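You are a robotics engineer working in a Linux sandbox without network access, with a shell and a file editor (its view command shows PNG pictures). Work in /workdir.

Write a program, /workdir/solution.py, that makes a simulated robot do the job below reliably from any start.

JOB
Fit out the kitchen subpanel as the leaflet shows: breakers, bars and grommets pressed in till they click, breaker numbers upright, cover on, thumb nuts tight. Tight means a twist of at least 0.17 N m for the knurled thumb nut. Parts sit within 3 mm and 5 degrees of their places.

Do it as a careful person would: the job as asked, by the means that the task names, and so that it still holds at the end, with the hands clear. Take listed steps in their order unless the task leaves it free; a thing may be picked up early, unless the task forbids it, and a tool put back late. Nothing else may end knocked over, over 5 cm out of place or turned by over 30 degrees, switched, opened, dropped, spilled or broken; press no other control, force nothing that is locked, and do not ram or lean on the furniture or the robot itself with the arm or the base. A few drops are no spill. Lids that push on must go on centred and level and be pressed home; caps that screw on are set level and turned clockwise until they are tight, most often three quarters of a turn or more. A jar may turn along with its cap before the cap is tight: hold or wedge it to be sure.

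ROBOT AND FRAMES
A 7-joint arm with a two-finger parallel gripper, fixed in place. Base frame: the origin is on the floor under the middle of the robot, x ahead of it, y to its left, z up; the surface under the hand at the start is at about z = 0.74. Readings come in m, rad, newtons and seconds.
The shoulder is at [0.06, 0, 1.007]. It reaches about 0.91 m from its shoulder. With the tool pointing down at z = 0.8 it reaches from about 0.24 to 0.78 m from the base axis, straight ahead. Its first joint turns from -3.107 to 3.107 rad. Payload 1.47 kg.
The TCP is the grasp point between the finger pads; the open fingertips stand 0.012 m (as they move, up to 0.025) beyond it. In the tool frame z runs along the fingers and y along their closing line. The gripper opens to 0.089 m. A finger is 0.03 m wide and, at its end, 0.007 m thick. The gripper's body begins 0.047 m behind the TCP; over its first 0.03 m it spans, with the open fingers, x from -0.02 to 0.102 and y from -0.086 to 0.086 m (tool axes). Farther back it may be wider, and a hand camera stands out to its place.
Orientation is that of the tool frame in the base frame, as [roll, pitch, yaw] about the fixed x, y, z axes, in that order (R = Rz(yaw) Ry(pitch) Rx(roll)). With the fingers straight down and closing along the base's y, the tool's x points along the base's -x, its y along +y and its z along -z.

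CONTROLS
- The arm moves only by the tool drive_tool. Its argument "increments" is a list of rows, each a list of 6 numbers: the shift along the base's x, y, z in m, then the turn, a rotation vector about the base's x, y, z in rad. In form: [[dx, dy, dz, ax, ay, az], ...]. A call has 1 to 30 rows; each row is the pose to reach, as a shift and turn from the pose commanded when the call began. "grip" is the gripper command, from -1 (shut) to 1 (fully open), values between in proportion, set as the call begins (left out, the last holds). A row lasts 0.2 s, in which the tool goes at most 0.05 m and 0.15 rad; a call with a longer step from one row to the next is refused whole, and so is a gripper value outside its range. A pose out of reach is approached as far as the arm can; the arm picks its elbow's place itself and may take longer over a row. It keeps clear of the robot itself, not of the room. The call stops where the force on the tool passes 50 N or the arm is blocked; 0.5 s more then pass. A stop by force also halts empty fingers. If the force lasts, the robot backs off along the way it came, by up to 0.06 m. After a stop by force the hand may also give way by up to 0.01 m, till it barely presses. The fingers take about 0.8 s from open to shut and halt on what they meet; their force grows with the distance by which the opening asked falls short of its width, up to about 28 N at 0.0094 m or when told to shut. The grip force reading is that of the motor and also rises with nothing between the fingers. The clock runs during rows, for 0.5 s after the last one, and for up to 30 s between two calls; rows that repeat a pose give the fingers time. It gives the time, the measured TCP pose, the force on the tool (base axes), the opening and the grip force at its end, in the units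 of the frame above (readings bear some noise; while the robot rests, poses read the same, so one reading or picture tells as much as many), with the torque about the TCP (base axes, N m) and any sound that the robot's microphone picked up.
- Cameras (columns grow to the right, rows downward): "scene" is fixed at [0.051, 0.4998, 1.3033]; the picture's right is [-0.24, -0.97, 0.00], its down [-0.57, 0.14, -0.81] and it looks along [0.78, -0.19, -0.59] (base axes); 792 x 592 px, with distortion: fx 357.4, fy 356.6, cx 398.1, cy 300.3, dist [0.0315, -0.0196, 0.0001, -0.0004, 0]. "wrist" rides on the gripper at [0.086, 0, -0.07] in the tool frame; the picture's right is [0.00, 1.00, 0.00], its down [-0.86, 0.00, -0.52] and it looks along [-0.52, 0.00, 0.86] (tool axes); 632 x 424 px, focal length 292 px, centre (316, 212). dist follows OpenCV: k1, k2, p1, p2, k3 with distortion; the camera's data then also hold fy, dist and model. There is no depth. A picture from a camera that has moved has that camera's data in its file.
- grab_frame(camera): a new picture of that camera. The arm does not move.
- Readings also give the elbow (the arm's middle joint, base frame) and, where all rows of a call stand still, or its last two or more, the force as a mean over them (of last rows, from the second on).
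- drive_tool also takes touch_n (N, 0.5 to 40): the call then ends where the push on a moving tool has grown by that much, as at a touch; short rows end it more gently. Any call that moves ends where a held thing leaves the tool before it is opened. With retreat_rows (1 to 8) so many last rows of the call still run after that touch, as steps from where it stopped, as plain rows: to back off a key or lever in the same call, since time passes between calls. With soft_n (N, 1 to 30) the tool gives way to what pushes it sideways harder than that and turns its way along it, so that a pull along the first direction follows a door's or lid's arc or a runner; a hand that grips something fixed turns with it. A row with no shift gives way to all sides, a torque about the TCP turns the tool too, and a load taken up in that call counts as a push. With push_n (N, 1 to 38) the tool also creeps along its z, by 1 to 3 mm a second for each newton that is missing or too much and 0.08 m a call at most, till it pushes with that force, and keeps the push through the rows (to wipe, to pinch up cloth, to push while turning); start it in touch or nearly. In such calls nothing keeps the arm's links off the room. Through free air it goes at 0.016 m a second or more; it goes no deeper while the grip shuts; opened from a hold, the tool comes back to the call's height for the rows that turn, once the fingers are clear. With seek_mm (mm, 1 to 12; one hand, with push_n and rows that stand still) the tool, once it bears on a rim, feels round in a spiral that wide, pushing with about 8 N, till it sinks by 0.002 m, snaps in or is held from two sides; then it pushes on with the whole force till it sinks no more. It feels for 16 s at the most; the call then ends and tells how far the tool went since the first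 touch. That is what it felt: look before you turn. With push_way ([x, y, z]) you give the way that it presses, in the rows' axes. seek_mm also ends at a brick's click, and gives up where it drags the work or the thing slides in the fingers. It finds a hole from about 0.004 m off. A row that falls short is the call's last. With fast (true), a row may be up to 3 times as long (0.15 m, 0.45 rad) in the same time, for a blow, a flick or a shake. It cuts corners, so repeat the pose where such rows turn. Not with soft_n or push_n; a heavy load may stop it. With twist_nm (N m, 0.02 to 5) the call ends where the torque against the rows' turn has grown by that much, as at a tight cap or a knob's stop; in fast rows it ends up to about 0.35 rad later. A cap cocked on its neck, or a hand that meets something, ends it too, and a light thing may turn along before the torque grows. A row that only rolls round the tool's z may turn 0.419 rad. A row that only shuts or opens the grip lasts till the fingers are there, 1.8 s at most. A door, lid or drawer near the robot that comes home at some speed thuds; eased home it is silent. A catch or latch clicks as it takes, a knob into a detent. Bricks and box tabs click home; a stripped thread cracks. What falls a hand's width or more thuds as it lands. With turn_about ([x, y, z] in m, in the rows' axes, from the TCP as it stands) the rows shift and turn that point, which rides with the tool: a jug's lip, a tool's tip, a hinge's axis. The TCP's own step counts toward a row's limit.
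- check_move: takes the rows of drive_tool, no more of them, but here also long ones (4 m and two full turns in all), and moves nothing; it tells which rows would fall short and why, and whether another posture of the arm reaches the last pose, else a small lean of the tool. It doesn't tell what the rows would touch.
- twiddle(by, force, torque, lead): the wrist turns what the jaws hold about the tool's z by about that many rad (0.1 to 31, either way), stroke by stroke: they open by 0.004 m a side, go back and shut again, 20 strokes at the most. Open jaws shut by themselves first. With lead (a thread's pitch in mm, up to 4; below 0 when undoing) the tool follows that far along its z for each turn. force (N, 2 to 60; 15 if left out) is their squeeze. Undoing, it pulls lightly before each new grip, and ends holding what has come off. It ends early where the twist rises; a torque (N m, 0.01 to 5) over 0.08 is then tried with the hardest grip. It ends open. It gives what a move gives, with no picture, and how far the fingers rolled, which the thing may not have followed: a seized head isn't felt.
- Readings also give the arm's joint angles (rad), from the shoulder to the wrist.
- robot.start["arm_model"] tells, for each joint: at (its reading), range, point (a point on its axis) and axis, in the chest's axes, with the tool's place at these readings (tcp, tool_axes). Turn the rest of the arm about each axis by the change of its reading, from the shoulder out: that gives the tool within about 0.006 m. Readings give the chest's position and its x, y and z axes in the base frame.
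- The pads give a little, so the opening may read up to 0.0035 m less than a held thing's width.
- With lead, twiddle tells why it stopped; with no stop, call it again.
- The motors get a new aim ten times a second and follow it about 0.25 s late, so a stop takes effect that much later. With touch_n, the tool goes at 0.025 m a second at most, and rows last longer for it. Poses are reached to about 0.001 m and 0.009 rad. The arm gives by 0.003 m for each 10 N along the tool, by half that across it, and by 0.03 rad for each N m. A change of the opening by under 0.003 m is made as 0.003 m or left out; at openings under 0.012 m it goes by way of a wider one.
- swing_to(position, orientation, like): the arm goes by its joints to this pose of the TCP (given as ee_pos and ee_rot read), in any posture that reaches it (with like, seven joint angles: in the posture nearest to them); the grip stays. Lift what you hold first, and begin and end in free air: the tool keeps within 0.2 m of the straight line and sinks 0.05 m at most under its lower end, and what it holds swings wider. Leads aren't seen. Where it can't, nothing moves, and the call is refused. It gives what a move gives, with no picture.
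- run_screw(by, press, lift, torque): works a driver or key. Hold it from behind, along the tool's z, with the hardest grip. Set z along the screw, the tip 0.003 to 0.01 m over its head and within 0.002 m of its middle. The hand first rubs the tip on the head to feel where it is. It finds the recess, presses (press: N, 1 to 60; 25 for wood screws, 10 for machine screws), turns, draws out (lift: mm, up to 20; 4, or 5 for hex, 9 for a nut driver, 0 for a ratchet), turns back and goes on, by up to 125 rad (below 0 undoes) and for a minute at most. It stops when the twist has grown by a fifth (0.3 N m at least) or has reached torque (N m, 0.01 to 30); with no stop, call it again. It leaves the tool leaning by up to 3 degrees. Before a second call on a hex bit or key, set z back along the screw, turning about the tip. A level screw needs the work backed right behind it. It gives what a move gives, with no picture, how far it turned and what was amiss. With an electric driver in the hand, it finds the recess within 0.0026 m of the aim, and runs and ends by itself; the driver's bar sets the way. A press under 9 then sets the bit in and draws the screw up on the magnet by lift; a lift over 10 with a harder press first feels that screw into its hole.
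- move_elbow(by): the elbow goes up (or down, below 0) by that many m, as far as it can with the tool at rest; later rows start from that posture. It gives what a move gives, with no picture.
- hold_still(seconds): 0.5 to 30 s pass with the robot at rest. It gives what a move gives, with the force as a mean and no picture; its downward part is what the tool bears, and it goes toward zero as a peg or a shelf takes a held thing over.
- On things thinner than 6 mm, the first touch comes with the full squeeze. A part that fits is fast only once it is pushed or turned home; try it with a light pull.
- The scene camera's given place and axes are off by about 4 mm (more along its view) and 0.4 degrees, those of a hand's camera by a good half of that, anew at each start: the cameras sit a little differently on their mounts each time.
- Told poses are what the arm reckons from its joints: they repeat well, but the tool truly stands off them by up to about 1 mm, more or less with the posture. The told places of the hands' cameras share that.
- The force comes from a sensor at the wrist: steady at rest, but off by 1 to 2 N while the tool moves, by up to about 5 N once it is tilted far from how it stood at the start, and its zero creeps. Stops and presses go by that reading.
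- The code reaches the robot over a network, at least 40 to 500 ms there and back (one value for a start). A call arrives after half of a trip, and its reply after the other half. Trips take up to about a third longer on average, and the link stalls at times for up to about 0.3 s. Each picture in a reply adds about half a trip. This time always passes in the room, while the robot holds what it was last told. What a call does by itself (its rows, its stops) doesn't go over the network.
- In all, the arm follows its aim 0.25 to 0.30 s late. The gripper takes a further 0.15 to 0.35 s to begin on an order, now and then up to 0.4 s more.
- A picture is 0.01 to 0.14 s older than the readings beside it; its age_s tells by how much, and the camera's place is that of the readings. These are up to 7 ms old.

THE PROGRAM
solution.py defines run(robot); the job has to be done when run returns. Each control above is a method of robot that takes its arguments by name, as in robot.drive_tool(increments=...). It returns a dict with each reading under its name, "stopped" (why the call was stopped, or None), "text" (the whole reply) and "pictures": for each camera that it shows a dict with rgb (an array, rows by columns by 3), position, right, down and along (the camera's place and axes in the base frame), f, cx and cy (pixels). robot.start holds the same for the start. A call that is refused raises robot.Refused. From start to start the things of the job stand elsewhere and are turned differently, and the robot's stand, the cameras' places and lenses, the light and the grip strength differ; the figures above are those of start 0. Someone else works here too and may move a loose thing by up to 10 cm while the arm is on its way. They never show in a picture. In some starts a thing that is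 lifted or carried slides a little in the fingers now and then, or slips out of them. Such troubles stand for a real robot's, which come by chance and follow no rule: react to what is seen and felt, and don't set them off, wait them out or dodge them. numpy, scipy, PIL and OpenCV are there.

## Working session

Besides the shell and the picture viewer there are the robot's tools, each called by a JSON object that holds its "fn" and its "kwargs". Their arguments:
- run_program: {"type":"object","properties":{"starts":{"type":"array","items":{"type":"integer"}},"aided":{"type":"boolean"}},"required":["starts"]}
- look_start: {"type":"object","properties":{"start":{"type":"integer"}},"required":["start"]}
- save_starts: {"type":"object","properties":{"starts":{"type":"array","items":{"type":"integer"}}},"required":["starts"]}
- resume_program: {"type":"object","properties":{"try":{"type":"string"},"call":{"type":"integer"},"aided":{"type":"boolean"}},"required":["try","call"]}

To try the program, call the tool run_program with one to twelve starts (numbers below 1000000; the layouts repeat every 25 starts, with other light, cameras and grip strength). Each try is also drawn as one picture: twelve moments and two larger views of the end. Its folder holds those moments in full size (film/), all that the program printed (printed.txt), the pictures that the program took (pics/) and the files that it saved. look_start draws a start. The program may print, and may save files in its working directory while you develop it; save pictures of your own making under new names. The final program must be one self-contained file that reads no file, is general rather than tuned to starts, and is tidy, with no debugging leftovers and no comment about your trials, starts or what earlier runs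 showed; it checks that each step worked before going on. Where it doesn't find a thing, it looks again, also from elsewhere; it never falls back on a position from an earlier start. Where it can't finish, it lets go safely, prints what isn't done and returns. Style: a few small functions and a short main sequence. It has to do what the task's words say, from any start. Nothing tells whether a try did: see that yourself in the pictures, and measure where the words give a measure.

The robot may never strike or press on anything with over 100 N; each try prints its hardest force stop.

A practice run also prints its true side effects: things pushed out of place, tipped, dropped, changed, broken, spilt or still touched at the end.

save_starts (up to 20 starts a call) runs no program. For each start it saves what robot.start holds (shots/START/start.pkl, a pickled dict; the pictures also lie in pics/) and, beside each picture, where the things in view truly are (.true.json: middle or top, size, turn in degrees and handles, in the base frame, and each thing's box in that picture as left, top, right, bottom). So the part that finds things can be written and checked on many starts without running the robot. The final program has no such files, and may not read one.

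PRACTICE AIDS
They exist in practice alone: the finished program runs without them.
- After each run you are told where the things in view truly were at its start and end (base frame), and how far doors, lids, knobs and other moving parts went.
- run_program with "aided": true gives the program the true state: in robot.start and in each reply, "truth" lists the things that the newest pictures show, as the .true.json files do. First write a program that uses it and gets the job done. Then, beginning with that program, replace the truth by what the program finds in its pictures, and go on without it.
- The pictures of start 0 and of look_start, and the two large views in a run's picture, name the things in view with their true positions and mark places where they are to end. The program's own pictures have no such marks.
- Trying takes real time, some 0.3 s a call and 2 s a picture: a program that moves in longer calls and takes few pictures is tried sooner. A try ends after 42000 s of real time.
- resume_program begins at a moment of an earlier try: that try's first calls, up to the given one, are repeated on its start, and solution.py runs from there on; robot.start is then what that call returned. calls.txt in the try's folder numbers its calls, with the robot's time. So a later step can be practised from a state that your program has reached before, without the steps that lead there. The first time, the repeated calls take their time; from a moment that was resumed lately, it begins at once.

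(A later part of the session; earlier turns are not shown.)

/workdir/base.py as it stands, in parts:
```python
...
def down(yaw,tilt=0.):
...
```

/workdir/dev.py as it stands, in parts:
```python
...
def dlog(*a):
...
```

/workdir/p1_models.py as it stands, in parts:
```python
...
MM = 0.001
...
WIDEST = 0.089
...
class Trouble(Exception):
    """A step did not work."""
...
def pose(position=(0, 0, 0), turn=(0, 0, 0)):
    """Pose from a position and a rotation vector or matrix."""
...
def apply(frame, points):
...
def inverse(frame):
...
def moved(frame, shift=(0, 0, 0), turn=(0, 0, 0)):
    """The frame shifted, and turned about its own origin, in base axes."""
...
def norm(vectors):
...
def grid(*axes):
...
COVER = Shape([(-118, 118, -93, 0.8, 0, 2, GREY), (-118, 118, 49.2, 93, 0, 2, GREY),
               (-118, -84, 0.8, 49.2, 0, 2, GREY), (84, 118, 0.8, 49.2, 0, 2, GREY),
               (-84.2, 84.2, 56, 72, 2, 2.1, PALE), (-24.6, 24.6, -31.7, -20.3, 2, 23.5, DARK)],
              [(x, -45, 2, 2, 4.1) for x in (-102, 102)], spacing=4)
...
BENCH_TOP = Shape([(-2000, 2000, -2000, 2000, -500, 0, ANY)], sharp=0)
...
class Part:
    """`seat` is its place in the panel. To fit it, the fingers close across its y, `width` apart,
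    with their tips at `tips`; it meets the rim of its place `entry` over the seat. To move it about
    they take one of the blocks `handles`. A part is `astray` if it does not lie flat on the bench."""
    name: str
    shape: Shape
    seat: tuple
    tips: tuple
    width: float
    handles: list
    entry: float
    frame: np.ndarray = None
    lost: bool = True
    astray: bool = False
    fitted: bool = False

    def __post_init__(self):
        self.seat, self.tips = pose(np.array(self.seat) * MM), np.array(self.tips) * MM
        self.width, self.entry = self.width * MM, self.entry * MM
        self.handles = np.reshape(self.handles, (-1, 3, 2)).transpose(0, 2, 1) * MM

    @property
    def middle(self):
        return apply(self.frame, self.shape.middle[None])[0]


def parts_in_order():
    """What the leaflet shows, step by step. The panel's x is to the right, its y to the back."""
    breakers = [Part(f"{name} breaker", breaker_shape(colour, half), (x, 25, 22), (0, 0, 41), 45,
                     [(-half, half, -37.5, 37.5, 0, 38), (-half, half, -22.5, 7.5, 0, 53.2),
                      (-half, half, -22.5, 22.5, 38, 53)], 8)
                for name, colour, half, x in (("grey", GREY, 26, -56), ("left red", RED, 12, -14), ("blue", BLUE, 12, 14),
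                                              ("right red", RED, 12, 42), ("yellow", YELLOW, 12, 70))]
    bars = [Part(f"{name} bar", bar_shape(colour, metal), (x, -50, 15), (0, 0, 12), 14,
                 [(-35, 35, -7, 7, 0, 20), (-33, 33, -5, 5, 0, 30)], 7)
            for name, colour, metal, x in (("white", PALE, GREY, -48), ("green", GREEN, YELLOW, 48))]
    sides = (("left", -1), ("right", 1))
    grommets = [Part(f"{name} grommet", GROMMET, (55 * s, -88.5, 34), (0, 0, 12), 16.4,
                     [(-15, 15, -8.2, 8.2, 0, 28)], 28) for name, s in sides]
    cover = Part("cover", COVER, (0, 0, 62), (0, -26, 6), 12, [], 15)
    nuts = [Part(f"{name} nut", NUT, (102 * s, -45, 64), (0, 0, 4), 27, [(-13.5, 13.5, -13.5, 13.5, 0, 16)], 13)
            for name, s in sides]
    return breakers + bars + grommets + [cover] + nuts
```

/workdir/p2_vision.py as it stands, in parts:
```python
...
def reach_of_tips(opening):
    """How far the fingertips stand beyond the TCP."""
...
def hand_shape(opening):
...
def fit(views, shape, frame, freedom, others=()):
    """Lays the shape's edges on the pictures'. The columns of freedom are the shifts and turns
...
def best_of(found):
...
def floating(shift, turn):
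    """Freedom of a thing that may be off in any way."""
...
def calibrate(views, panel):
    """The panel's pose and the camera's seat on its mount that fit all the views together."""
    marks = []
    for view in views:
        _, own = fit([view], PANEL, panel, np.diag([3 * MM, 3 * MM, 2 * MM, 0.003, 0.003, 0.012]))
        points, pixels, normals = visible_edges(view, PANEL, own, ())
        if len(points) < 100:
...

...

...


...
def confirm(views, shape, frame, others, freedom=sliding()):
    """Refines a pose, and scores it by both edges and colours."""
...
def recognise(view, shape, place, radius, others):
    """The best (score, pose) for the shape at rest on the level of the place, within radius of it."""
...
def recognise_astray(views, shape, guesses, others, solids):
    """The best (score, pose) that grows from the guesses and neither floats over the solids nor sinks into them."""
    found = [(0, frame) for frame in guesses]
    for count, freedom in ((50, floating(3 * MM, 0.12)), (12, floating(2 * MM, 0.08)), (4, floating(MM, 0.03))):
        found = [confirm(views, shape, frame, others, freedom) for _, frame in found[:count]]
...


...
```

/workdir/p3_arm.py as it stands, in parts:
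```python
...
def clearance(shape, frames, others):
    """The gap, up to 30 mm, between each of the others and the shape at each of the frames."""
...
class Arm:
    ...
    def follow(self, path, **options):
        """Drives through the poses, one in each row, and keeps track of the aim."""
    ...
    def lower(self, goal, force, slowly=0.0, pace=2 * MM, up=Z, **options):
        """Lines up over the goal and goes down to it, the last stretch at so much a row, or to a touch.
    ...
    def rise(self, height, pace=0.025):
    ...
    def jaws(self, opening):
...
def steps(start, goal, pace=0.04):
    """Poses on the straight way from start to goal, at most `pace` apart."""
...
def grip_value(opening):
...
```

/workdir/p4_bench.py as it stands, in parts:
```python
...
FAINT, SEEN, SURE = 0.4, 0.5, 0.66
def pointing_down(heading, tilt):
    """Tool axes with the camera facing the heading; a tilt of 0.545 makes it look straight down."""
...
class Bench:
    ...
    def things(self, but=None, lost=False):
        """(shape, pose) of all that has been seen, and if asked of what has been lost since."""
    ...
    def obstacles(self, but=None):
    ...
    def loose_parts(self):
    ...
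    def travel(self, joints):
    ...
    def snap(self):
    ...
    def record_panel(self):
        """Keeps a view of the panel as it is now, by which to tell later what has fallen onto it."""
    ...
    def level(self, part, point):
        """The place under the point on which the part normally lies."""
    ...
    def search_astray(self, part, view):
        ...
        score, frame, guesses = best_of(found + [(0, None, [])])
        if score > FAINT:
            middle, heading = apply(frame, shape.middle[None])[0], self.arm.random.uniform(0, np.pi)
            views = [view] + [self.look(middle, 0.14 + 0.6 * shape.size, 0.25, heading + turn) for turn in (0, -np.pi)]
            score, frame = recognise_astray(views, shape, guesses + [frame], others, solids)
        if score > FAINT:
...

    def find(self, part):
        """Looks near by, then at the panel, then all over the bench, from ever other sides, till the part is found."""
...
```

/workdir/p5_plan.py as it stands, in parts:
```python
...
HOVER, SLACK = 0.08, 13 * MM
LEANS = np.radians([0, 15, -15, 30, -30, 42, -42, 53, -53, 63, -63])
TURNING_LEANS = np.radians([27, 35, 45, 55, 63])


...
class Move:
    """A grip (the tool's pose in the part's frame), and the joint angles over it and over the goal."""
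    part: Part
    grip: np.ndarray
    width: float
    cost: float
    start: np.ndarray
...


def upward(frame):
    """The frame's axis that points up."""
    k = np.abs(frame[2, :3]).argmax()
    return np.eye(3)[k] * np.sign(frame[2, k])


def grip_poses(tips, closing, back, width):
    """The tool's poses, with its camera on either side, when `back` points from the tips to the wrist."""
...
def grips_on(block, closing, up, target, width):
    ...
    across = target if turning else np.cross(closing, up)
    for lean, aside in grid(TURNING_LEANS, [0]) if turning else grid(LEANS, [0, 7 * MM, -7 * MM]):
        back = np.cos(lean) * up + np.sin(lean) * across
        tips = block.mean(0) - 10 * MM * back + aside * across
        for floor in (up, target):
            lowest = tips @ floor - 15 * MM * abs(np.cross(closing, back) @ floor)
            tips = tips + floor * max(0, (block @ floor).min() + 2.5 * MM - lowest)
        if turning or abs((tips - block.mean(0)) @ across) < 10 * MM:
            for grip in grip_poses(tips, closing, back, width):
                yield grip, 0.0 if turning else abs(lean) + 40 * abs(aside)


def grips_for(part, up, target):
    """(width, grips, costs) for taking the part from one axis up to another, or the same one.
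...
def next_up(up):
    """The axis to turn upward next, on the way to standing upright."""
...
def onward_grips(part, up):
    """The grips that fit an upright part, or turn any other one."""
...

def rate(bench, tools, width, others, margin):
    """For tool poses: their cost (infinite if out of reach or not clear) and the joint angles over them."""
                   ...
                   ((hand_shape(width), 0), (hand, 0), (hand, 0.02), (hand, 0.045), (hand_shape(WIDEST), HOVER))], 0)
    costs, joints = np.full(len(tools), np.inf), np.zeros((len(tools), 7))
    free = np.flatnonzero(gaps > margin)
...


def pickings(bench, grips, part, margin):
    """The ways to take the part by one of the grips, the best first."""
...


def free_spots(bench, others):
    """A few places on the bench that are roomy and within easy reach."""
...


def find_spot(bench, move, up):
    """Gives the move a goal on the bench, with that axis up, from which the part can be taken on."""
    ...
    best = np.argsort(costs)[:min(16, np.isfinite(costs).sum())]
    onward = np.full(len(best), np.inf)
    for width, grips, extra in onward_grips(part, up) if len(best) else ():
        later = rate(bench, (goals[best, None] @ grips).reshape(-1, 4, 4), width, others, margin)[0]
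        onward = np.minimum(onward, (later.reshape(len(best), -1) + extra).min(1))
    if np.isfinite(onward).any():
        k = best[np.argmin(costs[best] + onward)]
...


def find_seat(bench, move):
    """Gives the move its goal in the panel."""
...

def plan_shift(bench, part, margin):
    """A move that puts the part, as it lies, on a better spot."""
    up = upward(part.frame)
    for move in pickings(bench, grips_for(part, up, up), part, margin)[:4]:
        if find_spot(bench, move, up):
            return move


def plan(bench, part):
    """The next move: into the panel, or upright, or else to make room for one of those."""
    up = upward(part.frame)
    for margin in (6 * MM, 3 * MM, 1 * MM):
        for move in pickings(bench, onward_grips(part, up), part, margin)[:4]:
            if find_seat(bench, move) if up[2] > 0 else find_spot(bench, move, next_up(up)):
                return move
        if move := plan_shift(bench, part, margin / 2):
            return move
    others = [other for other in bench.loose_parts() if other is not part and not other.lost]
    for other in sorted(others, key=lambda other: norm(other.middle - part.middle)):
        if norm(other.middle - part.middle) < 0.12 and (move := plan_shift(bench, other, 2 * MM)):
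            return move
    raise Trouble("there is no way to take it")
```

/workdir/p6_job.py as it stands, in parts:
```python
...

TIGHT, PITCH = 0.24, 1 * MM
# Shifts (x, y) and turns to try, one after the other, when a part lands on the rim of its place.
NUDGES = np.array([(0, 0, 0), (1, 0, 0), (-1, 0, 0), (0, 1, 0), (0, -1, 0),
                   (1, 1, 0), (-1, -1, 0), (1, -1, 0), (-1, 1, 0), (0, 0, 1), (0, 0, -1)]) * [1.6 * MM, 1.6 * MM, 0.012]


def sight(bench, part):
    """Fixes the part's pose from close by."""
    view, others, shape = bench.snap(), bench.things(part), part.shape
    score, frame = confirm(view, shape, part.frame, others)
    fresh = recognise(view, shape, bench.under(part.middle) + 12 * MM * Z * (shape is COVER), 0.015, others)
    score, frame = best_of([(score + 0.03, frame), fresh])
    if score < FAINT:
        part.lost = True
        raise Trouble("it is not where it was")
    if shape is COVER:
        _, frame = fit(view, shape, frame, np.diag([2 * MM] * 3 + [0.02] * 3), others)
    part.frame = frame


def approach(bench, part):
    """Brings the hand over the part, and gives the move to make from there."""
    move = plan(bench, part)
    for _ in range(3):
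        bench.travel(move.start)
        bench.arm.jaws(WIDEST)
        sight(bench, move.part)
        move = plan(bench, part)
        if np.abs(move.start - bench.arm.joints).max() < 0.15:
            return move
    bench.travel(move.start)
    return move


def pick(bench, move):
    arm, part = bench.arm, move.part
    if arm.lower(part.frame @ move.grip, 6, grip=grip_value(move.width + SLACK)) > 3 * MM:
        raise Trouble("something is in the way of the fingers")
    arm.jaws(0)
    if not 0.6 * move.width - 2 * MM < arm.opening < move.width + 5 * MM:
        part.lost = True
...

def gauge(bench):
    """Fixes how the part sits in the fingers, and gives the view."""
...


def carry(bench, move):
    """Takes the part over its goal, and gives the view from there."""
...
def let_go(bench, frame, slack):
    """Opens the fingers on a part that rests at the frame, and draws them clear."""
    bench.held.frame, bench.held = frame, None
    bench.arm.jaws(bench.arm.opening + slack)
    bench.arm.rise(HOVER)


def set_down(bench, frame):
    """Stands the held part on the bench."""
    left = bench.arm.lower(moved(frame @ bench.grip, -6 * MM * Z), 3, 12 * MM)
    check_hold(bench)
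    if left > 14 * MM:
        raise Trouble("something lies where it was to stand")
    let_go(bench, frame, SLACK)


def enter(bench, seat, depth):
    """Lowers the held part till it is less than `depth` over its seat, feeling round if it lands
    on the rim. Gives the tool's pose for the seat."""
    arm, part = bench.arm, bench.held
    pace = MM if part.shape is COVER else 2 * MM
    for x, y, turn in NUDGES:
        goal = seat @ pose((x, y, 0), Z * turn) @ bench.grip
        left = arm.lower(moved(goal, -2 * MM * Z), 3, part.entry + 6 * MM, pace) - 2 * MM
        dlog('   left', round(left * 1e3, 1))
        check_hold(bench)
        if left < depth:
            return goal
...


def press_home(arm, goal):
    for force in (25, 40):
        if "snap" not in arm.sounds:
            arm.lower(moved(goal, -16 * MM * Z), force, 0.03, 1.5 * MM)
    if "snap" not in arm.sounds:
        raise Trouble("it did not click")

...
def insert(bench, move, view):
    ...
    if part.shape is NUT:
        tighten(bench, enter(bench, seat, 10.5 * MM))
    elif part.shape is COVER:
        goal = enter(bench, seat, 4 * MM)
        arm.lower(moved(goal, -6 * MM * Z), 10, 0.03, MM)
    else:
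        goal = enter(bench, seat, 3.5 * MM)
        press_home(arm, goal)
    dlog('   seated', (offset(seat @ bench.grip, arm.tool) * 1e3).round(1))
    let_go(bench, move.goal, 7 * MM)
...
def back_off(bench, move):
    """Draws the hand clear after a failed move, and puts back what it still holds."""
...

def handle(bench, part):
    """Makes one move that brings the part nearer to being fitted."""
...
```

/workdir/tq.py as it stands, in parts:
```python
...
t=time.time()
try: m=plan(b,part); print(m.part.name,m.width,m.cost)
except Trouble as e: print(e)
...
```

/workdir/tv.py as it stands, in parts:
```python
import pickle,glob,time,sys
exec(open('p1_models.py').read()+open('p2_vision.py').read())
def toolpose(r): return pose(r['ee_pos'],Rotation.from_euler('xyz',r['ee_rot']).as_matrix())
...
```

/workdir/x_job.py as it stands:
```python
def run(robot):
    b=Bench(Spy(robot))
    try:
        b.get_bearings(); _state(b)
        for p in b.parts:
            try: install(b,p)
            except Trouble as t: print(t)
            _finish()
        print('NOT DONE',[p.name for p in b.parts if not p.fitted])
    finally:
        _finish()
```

```bash
cd /workdir && python3 - <<'E'
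def sub(f,a,b,n=1):
    s=open(f).read(); assert s.count(a)>=1,(f,a); s=s.replace(a,b) if n==0 else s.replace(a,b,n); open(f,'w').write(s)
f='p4_bench.py'
sub(f,'''        if score > FAINT:
            part.frame, part.lost, part.astray = frame, False, True
''','''        if score > (FAINT if view.compared else SEEN):
            heights = apply(frame, shape.corners[0])[:, 2] - self.level(part, frame[:3, 3])[2]
            part.frame, part.lost, part.astray = frame, False, np.sort(heights)[3] > 4 * MM
''')
sub(f,"recognise_astray(views, shape, guesses + [frame], others, solids)","recognise_astray(views, shape, [frame] + [part.frame] * (not part.lost) + guesses, others, solids)")
sub('p2_vision.py',"((50, floating(3","((52, floating(3")

f='p5_plan.py'
s=open(f).read()
s=s.replace('''LEANS = np.radians([0, 15, -15, 30, -30, 42, -42, 53, -53, 63, -63])
TURNING_LEANS = np.radians([27, 35, 45, 55, 63])
''','''LEANS = np.radians([0, 15, -15, 30, -30, 42, -42, 55, -55])
TURNING_LEANS = np.radians([27, 35, 45, 55, 63])
# How far the fingertips may be beside the middle of a block, and beyond it.
HOLDS = np.array([(0, 10), (7, 10), (-7, 10), (0, 2), (12, 2), (-12, 2), (24, 2), (-24, 2)]) * MM
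''')
s=s.replace('''    """A grip (the tool's pose in the part's frame), and the joint angles over it and over the goal."""
    part: Part
''','''    """A grip (the tool's pose in the part's frame), and the joint angles over it and over the goal.
    The hand comes down along the part's axis `up`."""
    part: Part
    up: np.ndarray
''')
s=s.replace('''def upward(frame):
    """The frame's axis that points up."""
    k = np.abs(frame[2, :3]).argmax()
    return np.eye(3)[k] * np.sign(frame[2, k])
''','''def upward(frame):
    """The frame's axes that point more or less up, the steepest first."""
    return [np.eye(3)[k] * np.sign(frame[2, k]) for k in np.argsort(-np.abs(frame[2, :3])) if abs(frame[2, k]) > 0.5]
''')
s=s.replace('''    for lean, aside in grid(TURNING_LEANS, [0]) if turning else grid(LEANS, [0, 7 * MM, -7 * MM]):
        back = np.cos(lean) * up + np.sin(lean) * across
        tips = block.mean(0) - 10 * MM * back + aside * across
''','''    for lean, (aside, beyond) in itertools.product(*((TURNING_LEANS, HOLDS[:1]) if turning else (LEANS, HOLDS))):
        back = np.cos(lean) * up + np.sin(lean) * across
        tips = block.mean(0) - beyond * back + aside * across
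''')
s=s.replace('''        if turning or abs((tips - block.mean(0)) @ across) < 10 * MM:
            for grip in grip_poses(tips, closing, back, width):
                yield grip, 0.0 if turning else abs(lean) + 40 * abs(aside)
''','''        if turning or abs((tips - block.mean(0)) @ across) < np.ptp(block, axis=0) @ np.abs(across) / 2 - MM:
            for grip in grip_poses(tips, closing, back, width):
                yield grip, 0.0 if turning else abs(lean) + 40 * (abs(aside) + 10 * MM - beyond)
''')
a=s.index('def rate('); b=s.index('    costs, joints = np.full(len(tools), np.inf)')
s=s[:a]+'''def rate(bench, tools, width, others, margin, way=Z):
    """For tool poses: their cost (infinite if out of reach or not clear) and the joint angles over them.
    With no width, the fingers stay shut."""
    wider, widest = (min(width + SLACK, WIDEST), WIDEST) if width else (0, 0)
    raised, gaps = pose(HOVER * way) @ tools, np.full(len(tools), 30 * MM)
    for opening, height in ((wider, 0), (width, 0), (wider, 0.02), (wider, 0.045), (widest, HOVER)):
        if (free := gaps > margin).any():
            gaps[free] = np.minimum(gaps[free], clearance(hand_shape(opening), pose(height * way) @ tools[free], others).min(0))
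'''+s[b:]
a=s.index('def pickings('); b=s.index('def free_spots(')
s=s[:a]+'''def ease(bench, frames, grips, others, margin):
    """For poses of a part, the cost of the best of the grips on it."""
    costs = np.full(len(frames), np.inf)
    for width, poses, extra in grips if len(frames) else ():
        rates = rate(bench, (frames[:, None] @ poses).reshape(-1, 4, 4), width, others, margin)[0]
        costs = np.minimum(costs, (rates.reshape(len(frames), -1) + extra).min(1))
    return costs


def pickings(bench, part, up, grips, margin):
    """The best few ways to take the part by one of the grips."""
    moves, others = [], bench.obstacles(part) + [(BENCH_TOP, moved(bench.panel, (0.5 * MM - margin) * Z))] * int(part.astray)
    for width, poses, extra in grips:
        costs, joints = rate(bench, part.frame @ poses, width, others, margin, part.frame[:3, :3] @ up)
        costs += extra + 0.15 * np.abs(joints - bench.arm.joints).max(1)
        moves += [Move(part, up, grip, width, cost, start)
                  for grip, cost, start in zip(poses, costs, joints) if cost < np.inf]
    return sorted(moves, key=lambda move: move.cost)[:4]


'''+s[b:]
s=s.replace('''    onward = np.full(len(best), np.inf)
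    for width, grips, extra in onward_grips(part, up) if len(best) else ():
        later = rate(bench, (goals[best, None] @ grips).reshape(-1, 4, 4), width, others, margin)[0]
        onward = np.minimum(onward, (later.reshape(len(best), -1) + extra).min(1))
''','''    onward = ease(bench, goals[best], onward_grips(part, up), others, margin)
''')
a=s.index('def plan_shift(')
s=s[:a]+'''def plan_shift(bench, part, margin):
    """A move that puts the part, about as it lies, on a better spot."""
    for up in upward(part.frame):
        for move in pickings(bench, part, up, grips_for(part, up, up), margin):
            if find_spot(bench, move, up):
                return move


def plan_onward(bench, part, margin):
    """A move that turns the part upright, or that takes an upright one into the panel."""
    up = upward(part.frame)[0]
    for move in pickings(bench, part, up, onward_grips(part, up), margin):
        if find_seat(bench, move) if up[2] > 0 else find_spot(bench, move, next_up(up)):
            return move


def plan(bench, part):
    """The part's next move, with as much room round the fingers as can be had."""
    for margin in (6 * MM, 3 * MM, 1 * MM):
        onward = not (part.astray and len(part.handles)) and plan_onward(bench, part, margin)
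        if move := onward or plan_shift(bench, part, margin / 2):
            return move


def plan_room(bench, part):
    """A move that takes a loose neighbour away from the part."""
    others = [other for other in bench.loose_parts() if other is not part and not other.lost]
    for other in sorted(others, key=lambda other: norm(other.middle - part.middle)):
        if norm(other.middle - part.middle) < 0.12 and (move := plan_shift(bench, other, 2 * MM)):
            return move
    raise Trouble("there is no way to take it")


def pushing_poses(part, way):
    """Tool poses, with their costs, in which the shut fingertips stand low behind the part."""
    corners = apply(part.frame, part.shape.corners).reshape(-1, 3)
    options = grid(np.arange(4) * np.pi / 2, np.radians([0, 20, 35, 50]), np.arange(8) * np.pi / 4, [12 * MM, 24 * MM, 36 * MM])
    tools = np.array([pose(turn=lean * pose(turn=Z * side)[:3, 0]) @ pointing_down(np.arctan2(way[1], way[0]) + roll, 0)
                      for roll, lean, side, _ in options])
    tips = part.middle + (((corners - part.middle) @ way).min() - options[:, 3:]) * way
    tools[:, :3, 3] = tips - reach_of_tips(0) * tools[:, :3, 2]
    tools[:, 2, 3] += corners[:, 2].min() + 3 * MM - apply(tools, hand_shape(0).corners.reshape(-1, 3))[..., 2].min(1)
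    return tools, options[:, 1] + np.abs(np.cos(options[:, 0])) / 2, options[:, 3] - 10 * MM


def plan_push(bench, part):
    """(joint angles, tool pose, stroke) to push a part that cannot be taken to where it can, or None."""
    others, up = bench.obstacles(part), upward(part.frame)[0]
    strokes = np.array([length * pose(turn=Z * angle)[:3, 0] for length, angle in grid([0.03, 0.06], np.arange(12) * np.pi / 6)])
    slid = np.array([[moved(part.frame, share * stroke + MM * Z) for stroke in strokes] for share in (0.3, 0.6, 1)])
    clear = (clearance(part.shape, slid.reshape(-1, 4, 4), others).min(0).reshape(3, -1) > 0).all(0)
    clear &= apply(inverse(bench.panel), part.middle + strokes)[:, 1] > -0.13
    costs = ease(bench, slid[2, clear], list(grips_for(part, up, up))[::3], others, 3 * MM)
    for stroke in strokes[clear][np.argsort(costs)][:np.isfinite(costs).sum()]:
        way = stroke / norm(stroke)
        tools, costs, idle = pushing_poses(part, way)
        strokes, ends = stroke + idle[:, None] * way, tools.copy()
        ends[:, :3, 3] += strokes
        start, joints = rate(bench, tools, 0, bench.obstacles(), 2 * MM)
        costs += start + rate(bench, ends, 0, others, 2 * MM)[0]
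        if np.isfinite(costs).any():
            return joints[costs.argmin()], tools[costs.argmin()], strokes[costs.argmin()]
'''
open(f,'w').write(s)

f='p6_job.py'
s=open(f).read()
a=s.index('TIGHT, PITCH'); b=s.index('def gauge(')
s=s[:a]+'''TIGHT, PITCH = 0.24, 1 * MM
# Shifts (x, y) to try, one after the other, when a part lands on the rim of its place.
NUDGES = MM * np.array([(0, 0), (0.8, 0), (-0.8, 0), (1.6, 0), (-1.6, 0), (0.4, 1.5), (-0.4, -1.5),
                        (2.4, 0), (-2.4, 0), (-1.2, 1.5), (1.2, -1.5), (1.2, 1.5), (-1.2, -1.5),
                        (-0.4, 0), (0.4, 0), (-2, 0), (2, 0), (0, 3), (0, -3)])


def sight(bench, part):
    """Fixes the part's pose from close by."""
    view, others, shape = bench.snap(), bench.things(part), part.shape
    if part.astray:
        score, frame = confirm([view], shape, part.frame, others, floating(MM, 0.03))
        score += 0.1
    else:
        score, frame = confirm([view], shape, part.frame, others)
        fresh = recognise(view, shape, bench.level(part, part.middle), 0.015, others)
        score, frame = best_of([(score + 0.03, frame), fresh])
    dlog('   sight score', round(score, 2))
    if score < FAINT:
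        part.lost = True
        raise Trouble("it is not where it was")
    part.frame = fit([view], shape, frame, floating(2 * MM, 0.02), others)[1] if shape is COVER else frame


def approach(bench, move):
    """Brings the open hand over the part, looks, and gives the move to make from there."""
    for _ in range(3):
        bench.travel(move.start)
        bench.arm.jaws(WIDEST)
        sight(bench, move.part)
        move = plan(bench, move.part) if move.wanted else plan_shift(bench, move.part, 2 * MM)
        if not move:
            raise Trouble("there is no room for the fingers")
        if np.abs(move.start - bench.arm.joints).max() < 0.15:
            return move
    bench.travel(move.start)
    return move


def pick(bench, move):
    arm, part = bench.arm, move.part
    left = arm.lower(part.frame @ move.grip, 6, up=part.frame[:3, :3] @ move.up, grip=grip_value(move.width + SLACK))
    if left > (6 if part.astray else 3) * MM:
        raise Trouble("something is in the way of the fingers")
    arm.jaws(0)
    if not arm.holding or not (part.astray or 0.6 * move.width - 2 * MM < arm.opening < move.width + 5 * MM):
        part.lost = True
        raise Trouble("the grip missed")
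    bench.held, bench.grip = part, move.grip
    arm.rise(HOVER + 0.01)
    check_hold(bench)


def check_hold(bench):
    if not bench.arm.holding:
        bench.held.lost, bench.held = True, None
        raise Trouble("it slipped out of the fingers")


'''+s[b:]
s=s.replace("fit(view, ","fit([view], ")
s=s.replace('''    bench.held.frame, bench.held = frame, None
''','''    bench.held.frame, bench.held.astray, bench.held = frame, False, None
''')
s=s.replace('''    """Stands the held part on the bench."""
    left = bench.arm.lower(moved(frame @ bench.grip, -6 * MM * Z), 3, 12 * MM)
    check_hold(bench)
    if left > 14 * MM:
        raise Trouble("something lies where it was to stand")
    let_go(bench, frame, SLACK)
''','''    """Stands the held part on the bench. Unless it meets the bench as expected, it has to be found anew."""
    part = bench.held
    left = bench.arm.lower(moved(frame @ bench.grip, -10 * MM * Z), 3, 16 * MM)
    check_hold(bench)
    part.lost = part.astray or abs(left - 10 * MM) > 4 * MM
    let_go(bench, frame, SLACK)
''')
s=s.replace('''    for x, y, turn in NUDGES:
        goal = seat @ pose((x, y, 0), Z * turn) @ bench.grip
''','''    for x, y in NUDGES:
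        goal = seat @ pose((x, y, 0)) @ bench.grip
''')
s=s.replace('''def press_home(arm, goal):
    for force in (25, 40):
        if "snap" not in arm.sounds:
            arm.lower(moved(goal, -16 * MM * Z), force, 0.03, 1.5 * MM)
''','''def press_home(arm):
    """Pushes down till the part clicks, aiming a little inward since the arm springs outward."""
    inward = np.r_[(arm.points[0] - arm.tool[:3, 3])[:2], 0]
    for force in (22, 32, 40):
        if "snap" not in arm.sounds:
            arm.follow(steps(arm.aim, moved(arm.aim, 0.036 * (0.15 * inward / norm(inward) - Z)), 1.5 * MM), touch_n=force)
''')
s=s.replace('''        goal = enter(bench, seat, 3.5 * MM)
        press_home(arm, goal)
''','''        enter(bench, seat, part.depth)
        press_home(arm)
''')
s=s.replace("enter(bench, seat, 10.5 * MM)","enter(bench, seat, part.depth)").replace("enter(bench, seat, 4 * MM)","enter(bench, seat, part.depth)")
s=s.replace("enter(bench, seat, part.depth)","enter(bench, seat)").replace("def enter(bench, seat, depth):","def enter(bench, seat):").replace("if left < depth:","if left < part.depth:")
s=s.replace('''    """Lowers the held part till it is less than `depth` over its seat, feeling round if it lands
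    on the rim. Gives the tool's pose for the seat."""''','''    """Lowers the held part into its place, feeling round if it lands on the rim. Gives the tool's pose for the seat."""''')
a=s.index('def handle(')
s=s[:a]+'''def handle(bench, move):
    """Takes a part and fits it or sets it down."""
    dlog('MOVE', move.part.name, round(move.width * 1e3), round(move.cost, 1), move.final, 'tilt', round(np.degrees(np.arcsin((move.part.frame @ move.grip)[2, 0]))), 'astray' * int(move.part.astray))
    try:
        pick(bench, move)
        view = carry(bench, move)
        if move.final:
            insert(bench, move, view)
        else:
            set_down(bench, move.goal)
    except Trouble:
        bench.shunned += [move.start, move.end]
        back_off(bench, move)
        raise


def push(bench, part, start, tool, stroke):
    """Slides the part along with the shut fingers."""
    arm = bench.arm
    dlog('PUSH', part.name, stroke.round(3))
    arm.jaws(0)
    bench.travel(start)
    part.lost = True
    if arm.lower(tool, 4) < 3 * MM:
        arm.follow(steps(tool, moved(tool, stroke), 5 * MM), touch_n=10)
    arm.rise(HOVER)


def advance(bench, part):
    """Does one thing that brings the part nearer to being fitted."""
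    if move := plan(bench, part):
        handle(bench, approach(bench, move, plan))
    elif stroke := plan_push(bench, part):
        push(bench, part, *stroke)
    else:
        handle(bench, approach(bench, plan_room(bench, part), plan_shift))


def install(bench, part):
    bench.shunned, doubtful = [], False
    for _ in range(14):
        try:
            if part.lost or doubtful:
                bench.find(part)
            doubtful = False
            advance(bench, part)
        except Trouble as trouble:
            print(f"{part.name}: {trouble}")
            dlog('TROUBLE', part.name, trouble)
            doubtful = True
        if part.fitted:
            return bench.record_panel()
        if bench.held:
            break
    raise Trouble(f"the {part.name} could not be fitted")
'''
s=s.replace("def approach(bench, move):","def approach(bench, move, planner):")
s=s.replace("move = plan(bench, move.part) if move.wanted else plan_shift(bench, move.part, 2 * MM)","move = planner(bench, move.part)")
open(f,'w').write(s)
sub('p5_plan.py',"def plan_shift(bench, part, margin):","def plan_shift(bench, part, margin=2 * MM):")
sub('p5_plan.py',"plan_shift(bench, other, 2 * MM)","plan_shift(bench, other)")

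f='p1_models.py'
sub(f,"    entry: float\n","    entry: float\n    depth: float\n")
sub(f,"self.width, self.entry = self.width * MM, self.entry * MM","self.width, self.entry, self.depth = self.width * MM, self.entry * MM, self.depth * MM")
sub(f,"it meets the rim of its place `entry` over the seat. To move it about\n    they take","it meets the rim of its place `entry` over the seat and is inside\n    under `depth`. To move it about they take")
sub(f,"38, 53)], 8)","38, 53)], 8, 3.5)")
sub(f,"0, 30)], 7)","0, 30)], 8, 5.5)")
sub(f,"0, 28)], 28)","0, 28)], 28, 8)")
sub(f,"12, [], 15)","12, [], 15, 4)")
sub(f,"0, 16)], 13)","0, 16)], 13, 10)")
E
sed -i 's/print(m.part.name,m.width,m.cost)/print(m and (m.part.name,m.width,m.cost)); t=time.time(); r=plan_push(b,part); print(r and (r[1].round(2),(inverse(b.panel)[:3,:3]@r[2]).round(3)))/; s/upward(part.frame)/upward(part.frame)[0]/g' tq.py; python3 tq.py 014_start21 5 300 | tail -7; python3 tq.py 014_start22 10 538 -0.268,0.234,0 | tail -7;  python3 lg.py 014_start23 388 412 | grep -E "left|height|twiddle|gauge" | cut -c1-150
```

```text
shift 30 128 reach 0 gap of those [] by set() 14
None
(array([[-0.  , -1.  ,  0.  ,  0.73],
       [-0.64,  0.  ,  0.77,  0.44],
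       [-0.77,  0.  , -0.64,  0.78],
       [ 0.  ,  0.  ,  0.  ,  1.  ]]), array([ 0.052, -0.052,  0.   ]))
0.6564037799835205
 -27. -27. -40. -40.] by {np.int64(1)} 14
shift 27 96 reach 32 gap of those [-58. -58. -64. -64. -64. -64. -64. -64. -64. -64. -65. -65. -64. -64.
 -71. -71. -72. -72. -71. -71. -71. -71. -83. -83. -71. -71. -79. -86.
 -79. -85. -91. -79.] by {np.int64(1)} 14
None
None
2.5237388610839844
   gauge 0.59 [ 0.5  0.1 -0.5  5.5 -0.8  2.3] 0.59 [ 0.5  0.1 -0.5  5.3 -1.5  2.8]
   left 1.7
   [sight 0.1s] ('left nut',([-2.4,135.4,0.1],[89.8,-0.1,-0.0]))
MOVE left nut 27 1.6 True tilt 0
   gauge 0.6 [-0.   0.6  0.1  0.  -0.   0. ] 0.62 [-0.6  0.6  0.7  0.  -0.   0. ]
   left 10.4
412 twiddle {'by': 12.57,'force': 20,'torque': 0.24,'lead': 1.0} t 825.7 [0.3943,0.3573,0.8382] F [0.2,0.1,0.4] M [-0.01,0.05,-0.01] w 0.0381 0.0   ['
   height 5.7 [ 1.1000e+00 -4.0000e-01  4.7000e+00  1.5300e+01  4.8000e+00  3.1393e+03]
```

```bash
cd /workdir && ls && cat build.sh && wc -l p[1-9]_*.py dev.py x_job.py
```

```text
__pycache__
base.py
build.sh
cam.py
dev.py
fb.py
lg.py
lib.py
m1.py
m2.py
m3.py
m4.py
meas.py
old
p1_models.py
p2_vision.py
p3_arm.py
p4_bench.py
p5_plan.py
p6_job.py
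pics
pr.py
runs
shots
solution.py
start0
sv.py
t1.py
t10.py
t11.py
t12.py
t13.py
t14.py
t15.py
t16.py
t17.py
t18.py
t19.py
t2.py
t3.py
t4.py
t5.py
t6.py
t7.py
t8.py
t9.py
tab.py
tab2.py
td.py
tp.py
tq.py
tr.py
tri.py
ts.py
tv.py
tv2.py
tv3.py
tv4.py
tv5.py
tv6.py
v
x_job.py
x_nut.py
x_survey.py
x_up.py
cat p[1-9]_*.py dev.py ${1:-x_job.py} > solution.py && python3 -m py_compile solution.py
  228 p1_models.py
  375 p2_vision.py
  166 p3_arm.py
  193 p4_bench.py
  235 p5_plan.py
  228 p6_job.py
   42 dev.py
   11 x_job.py
 1478 total
```

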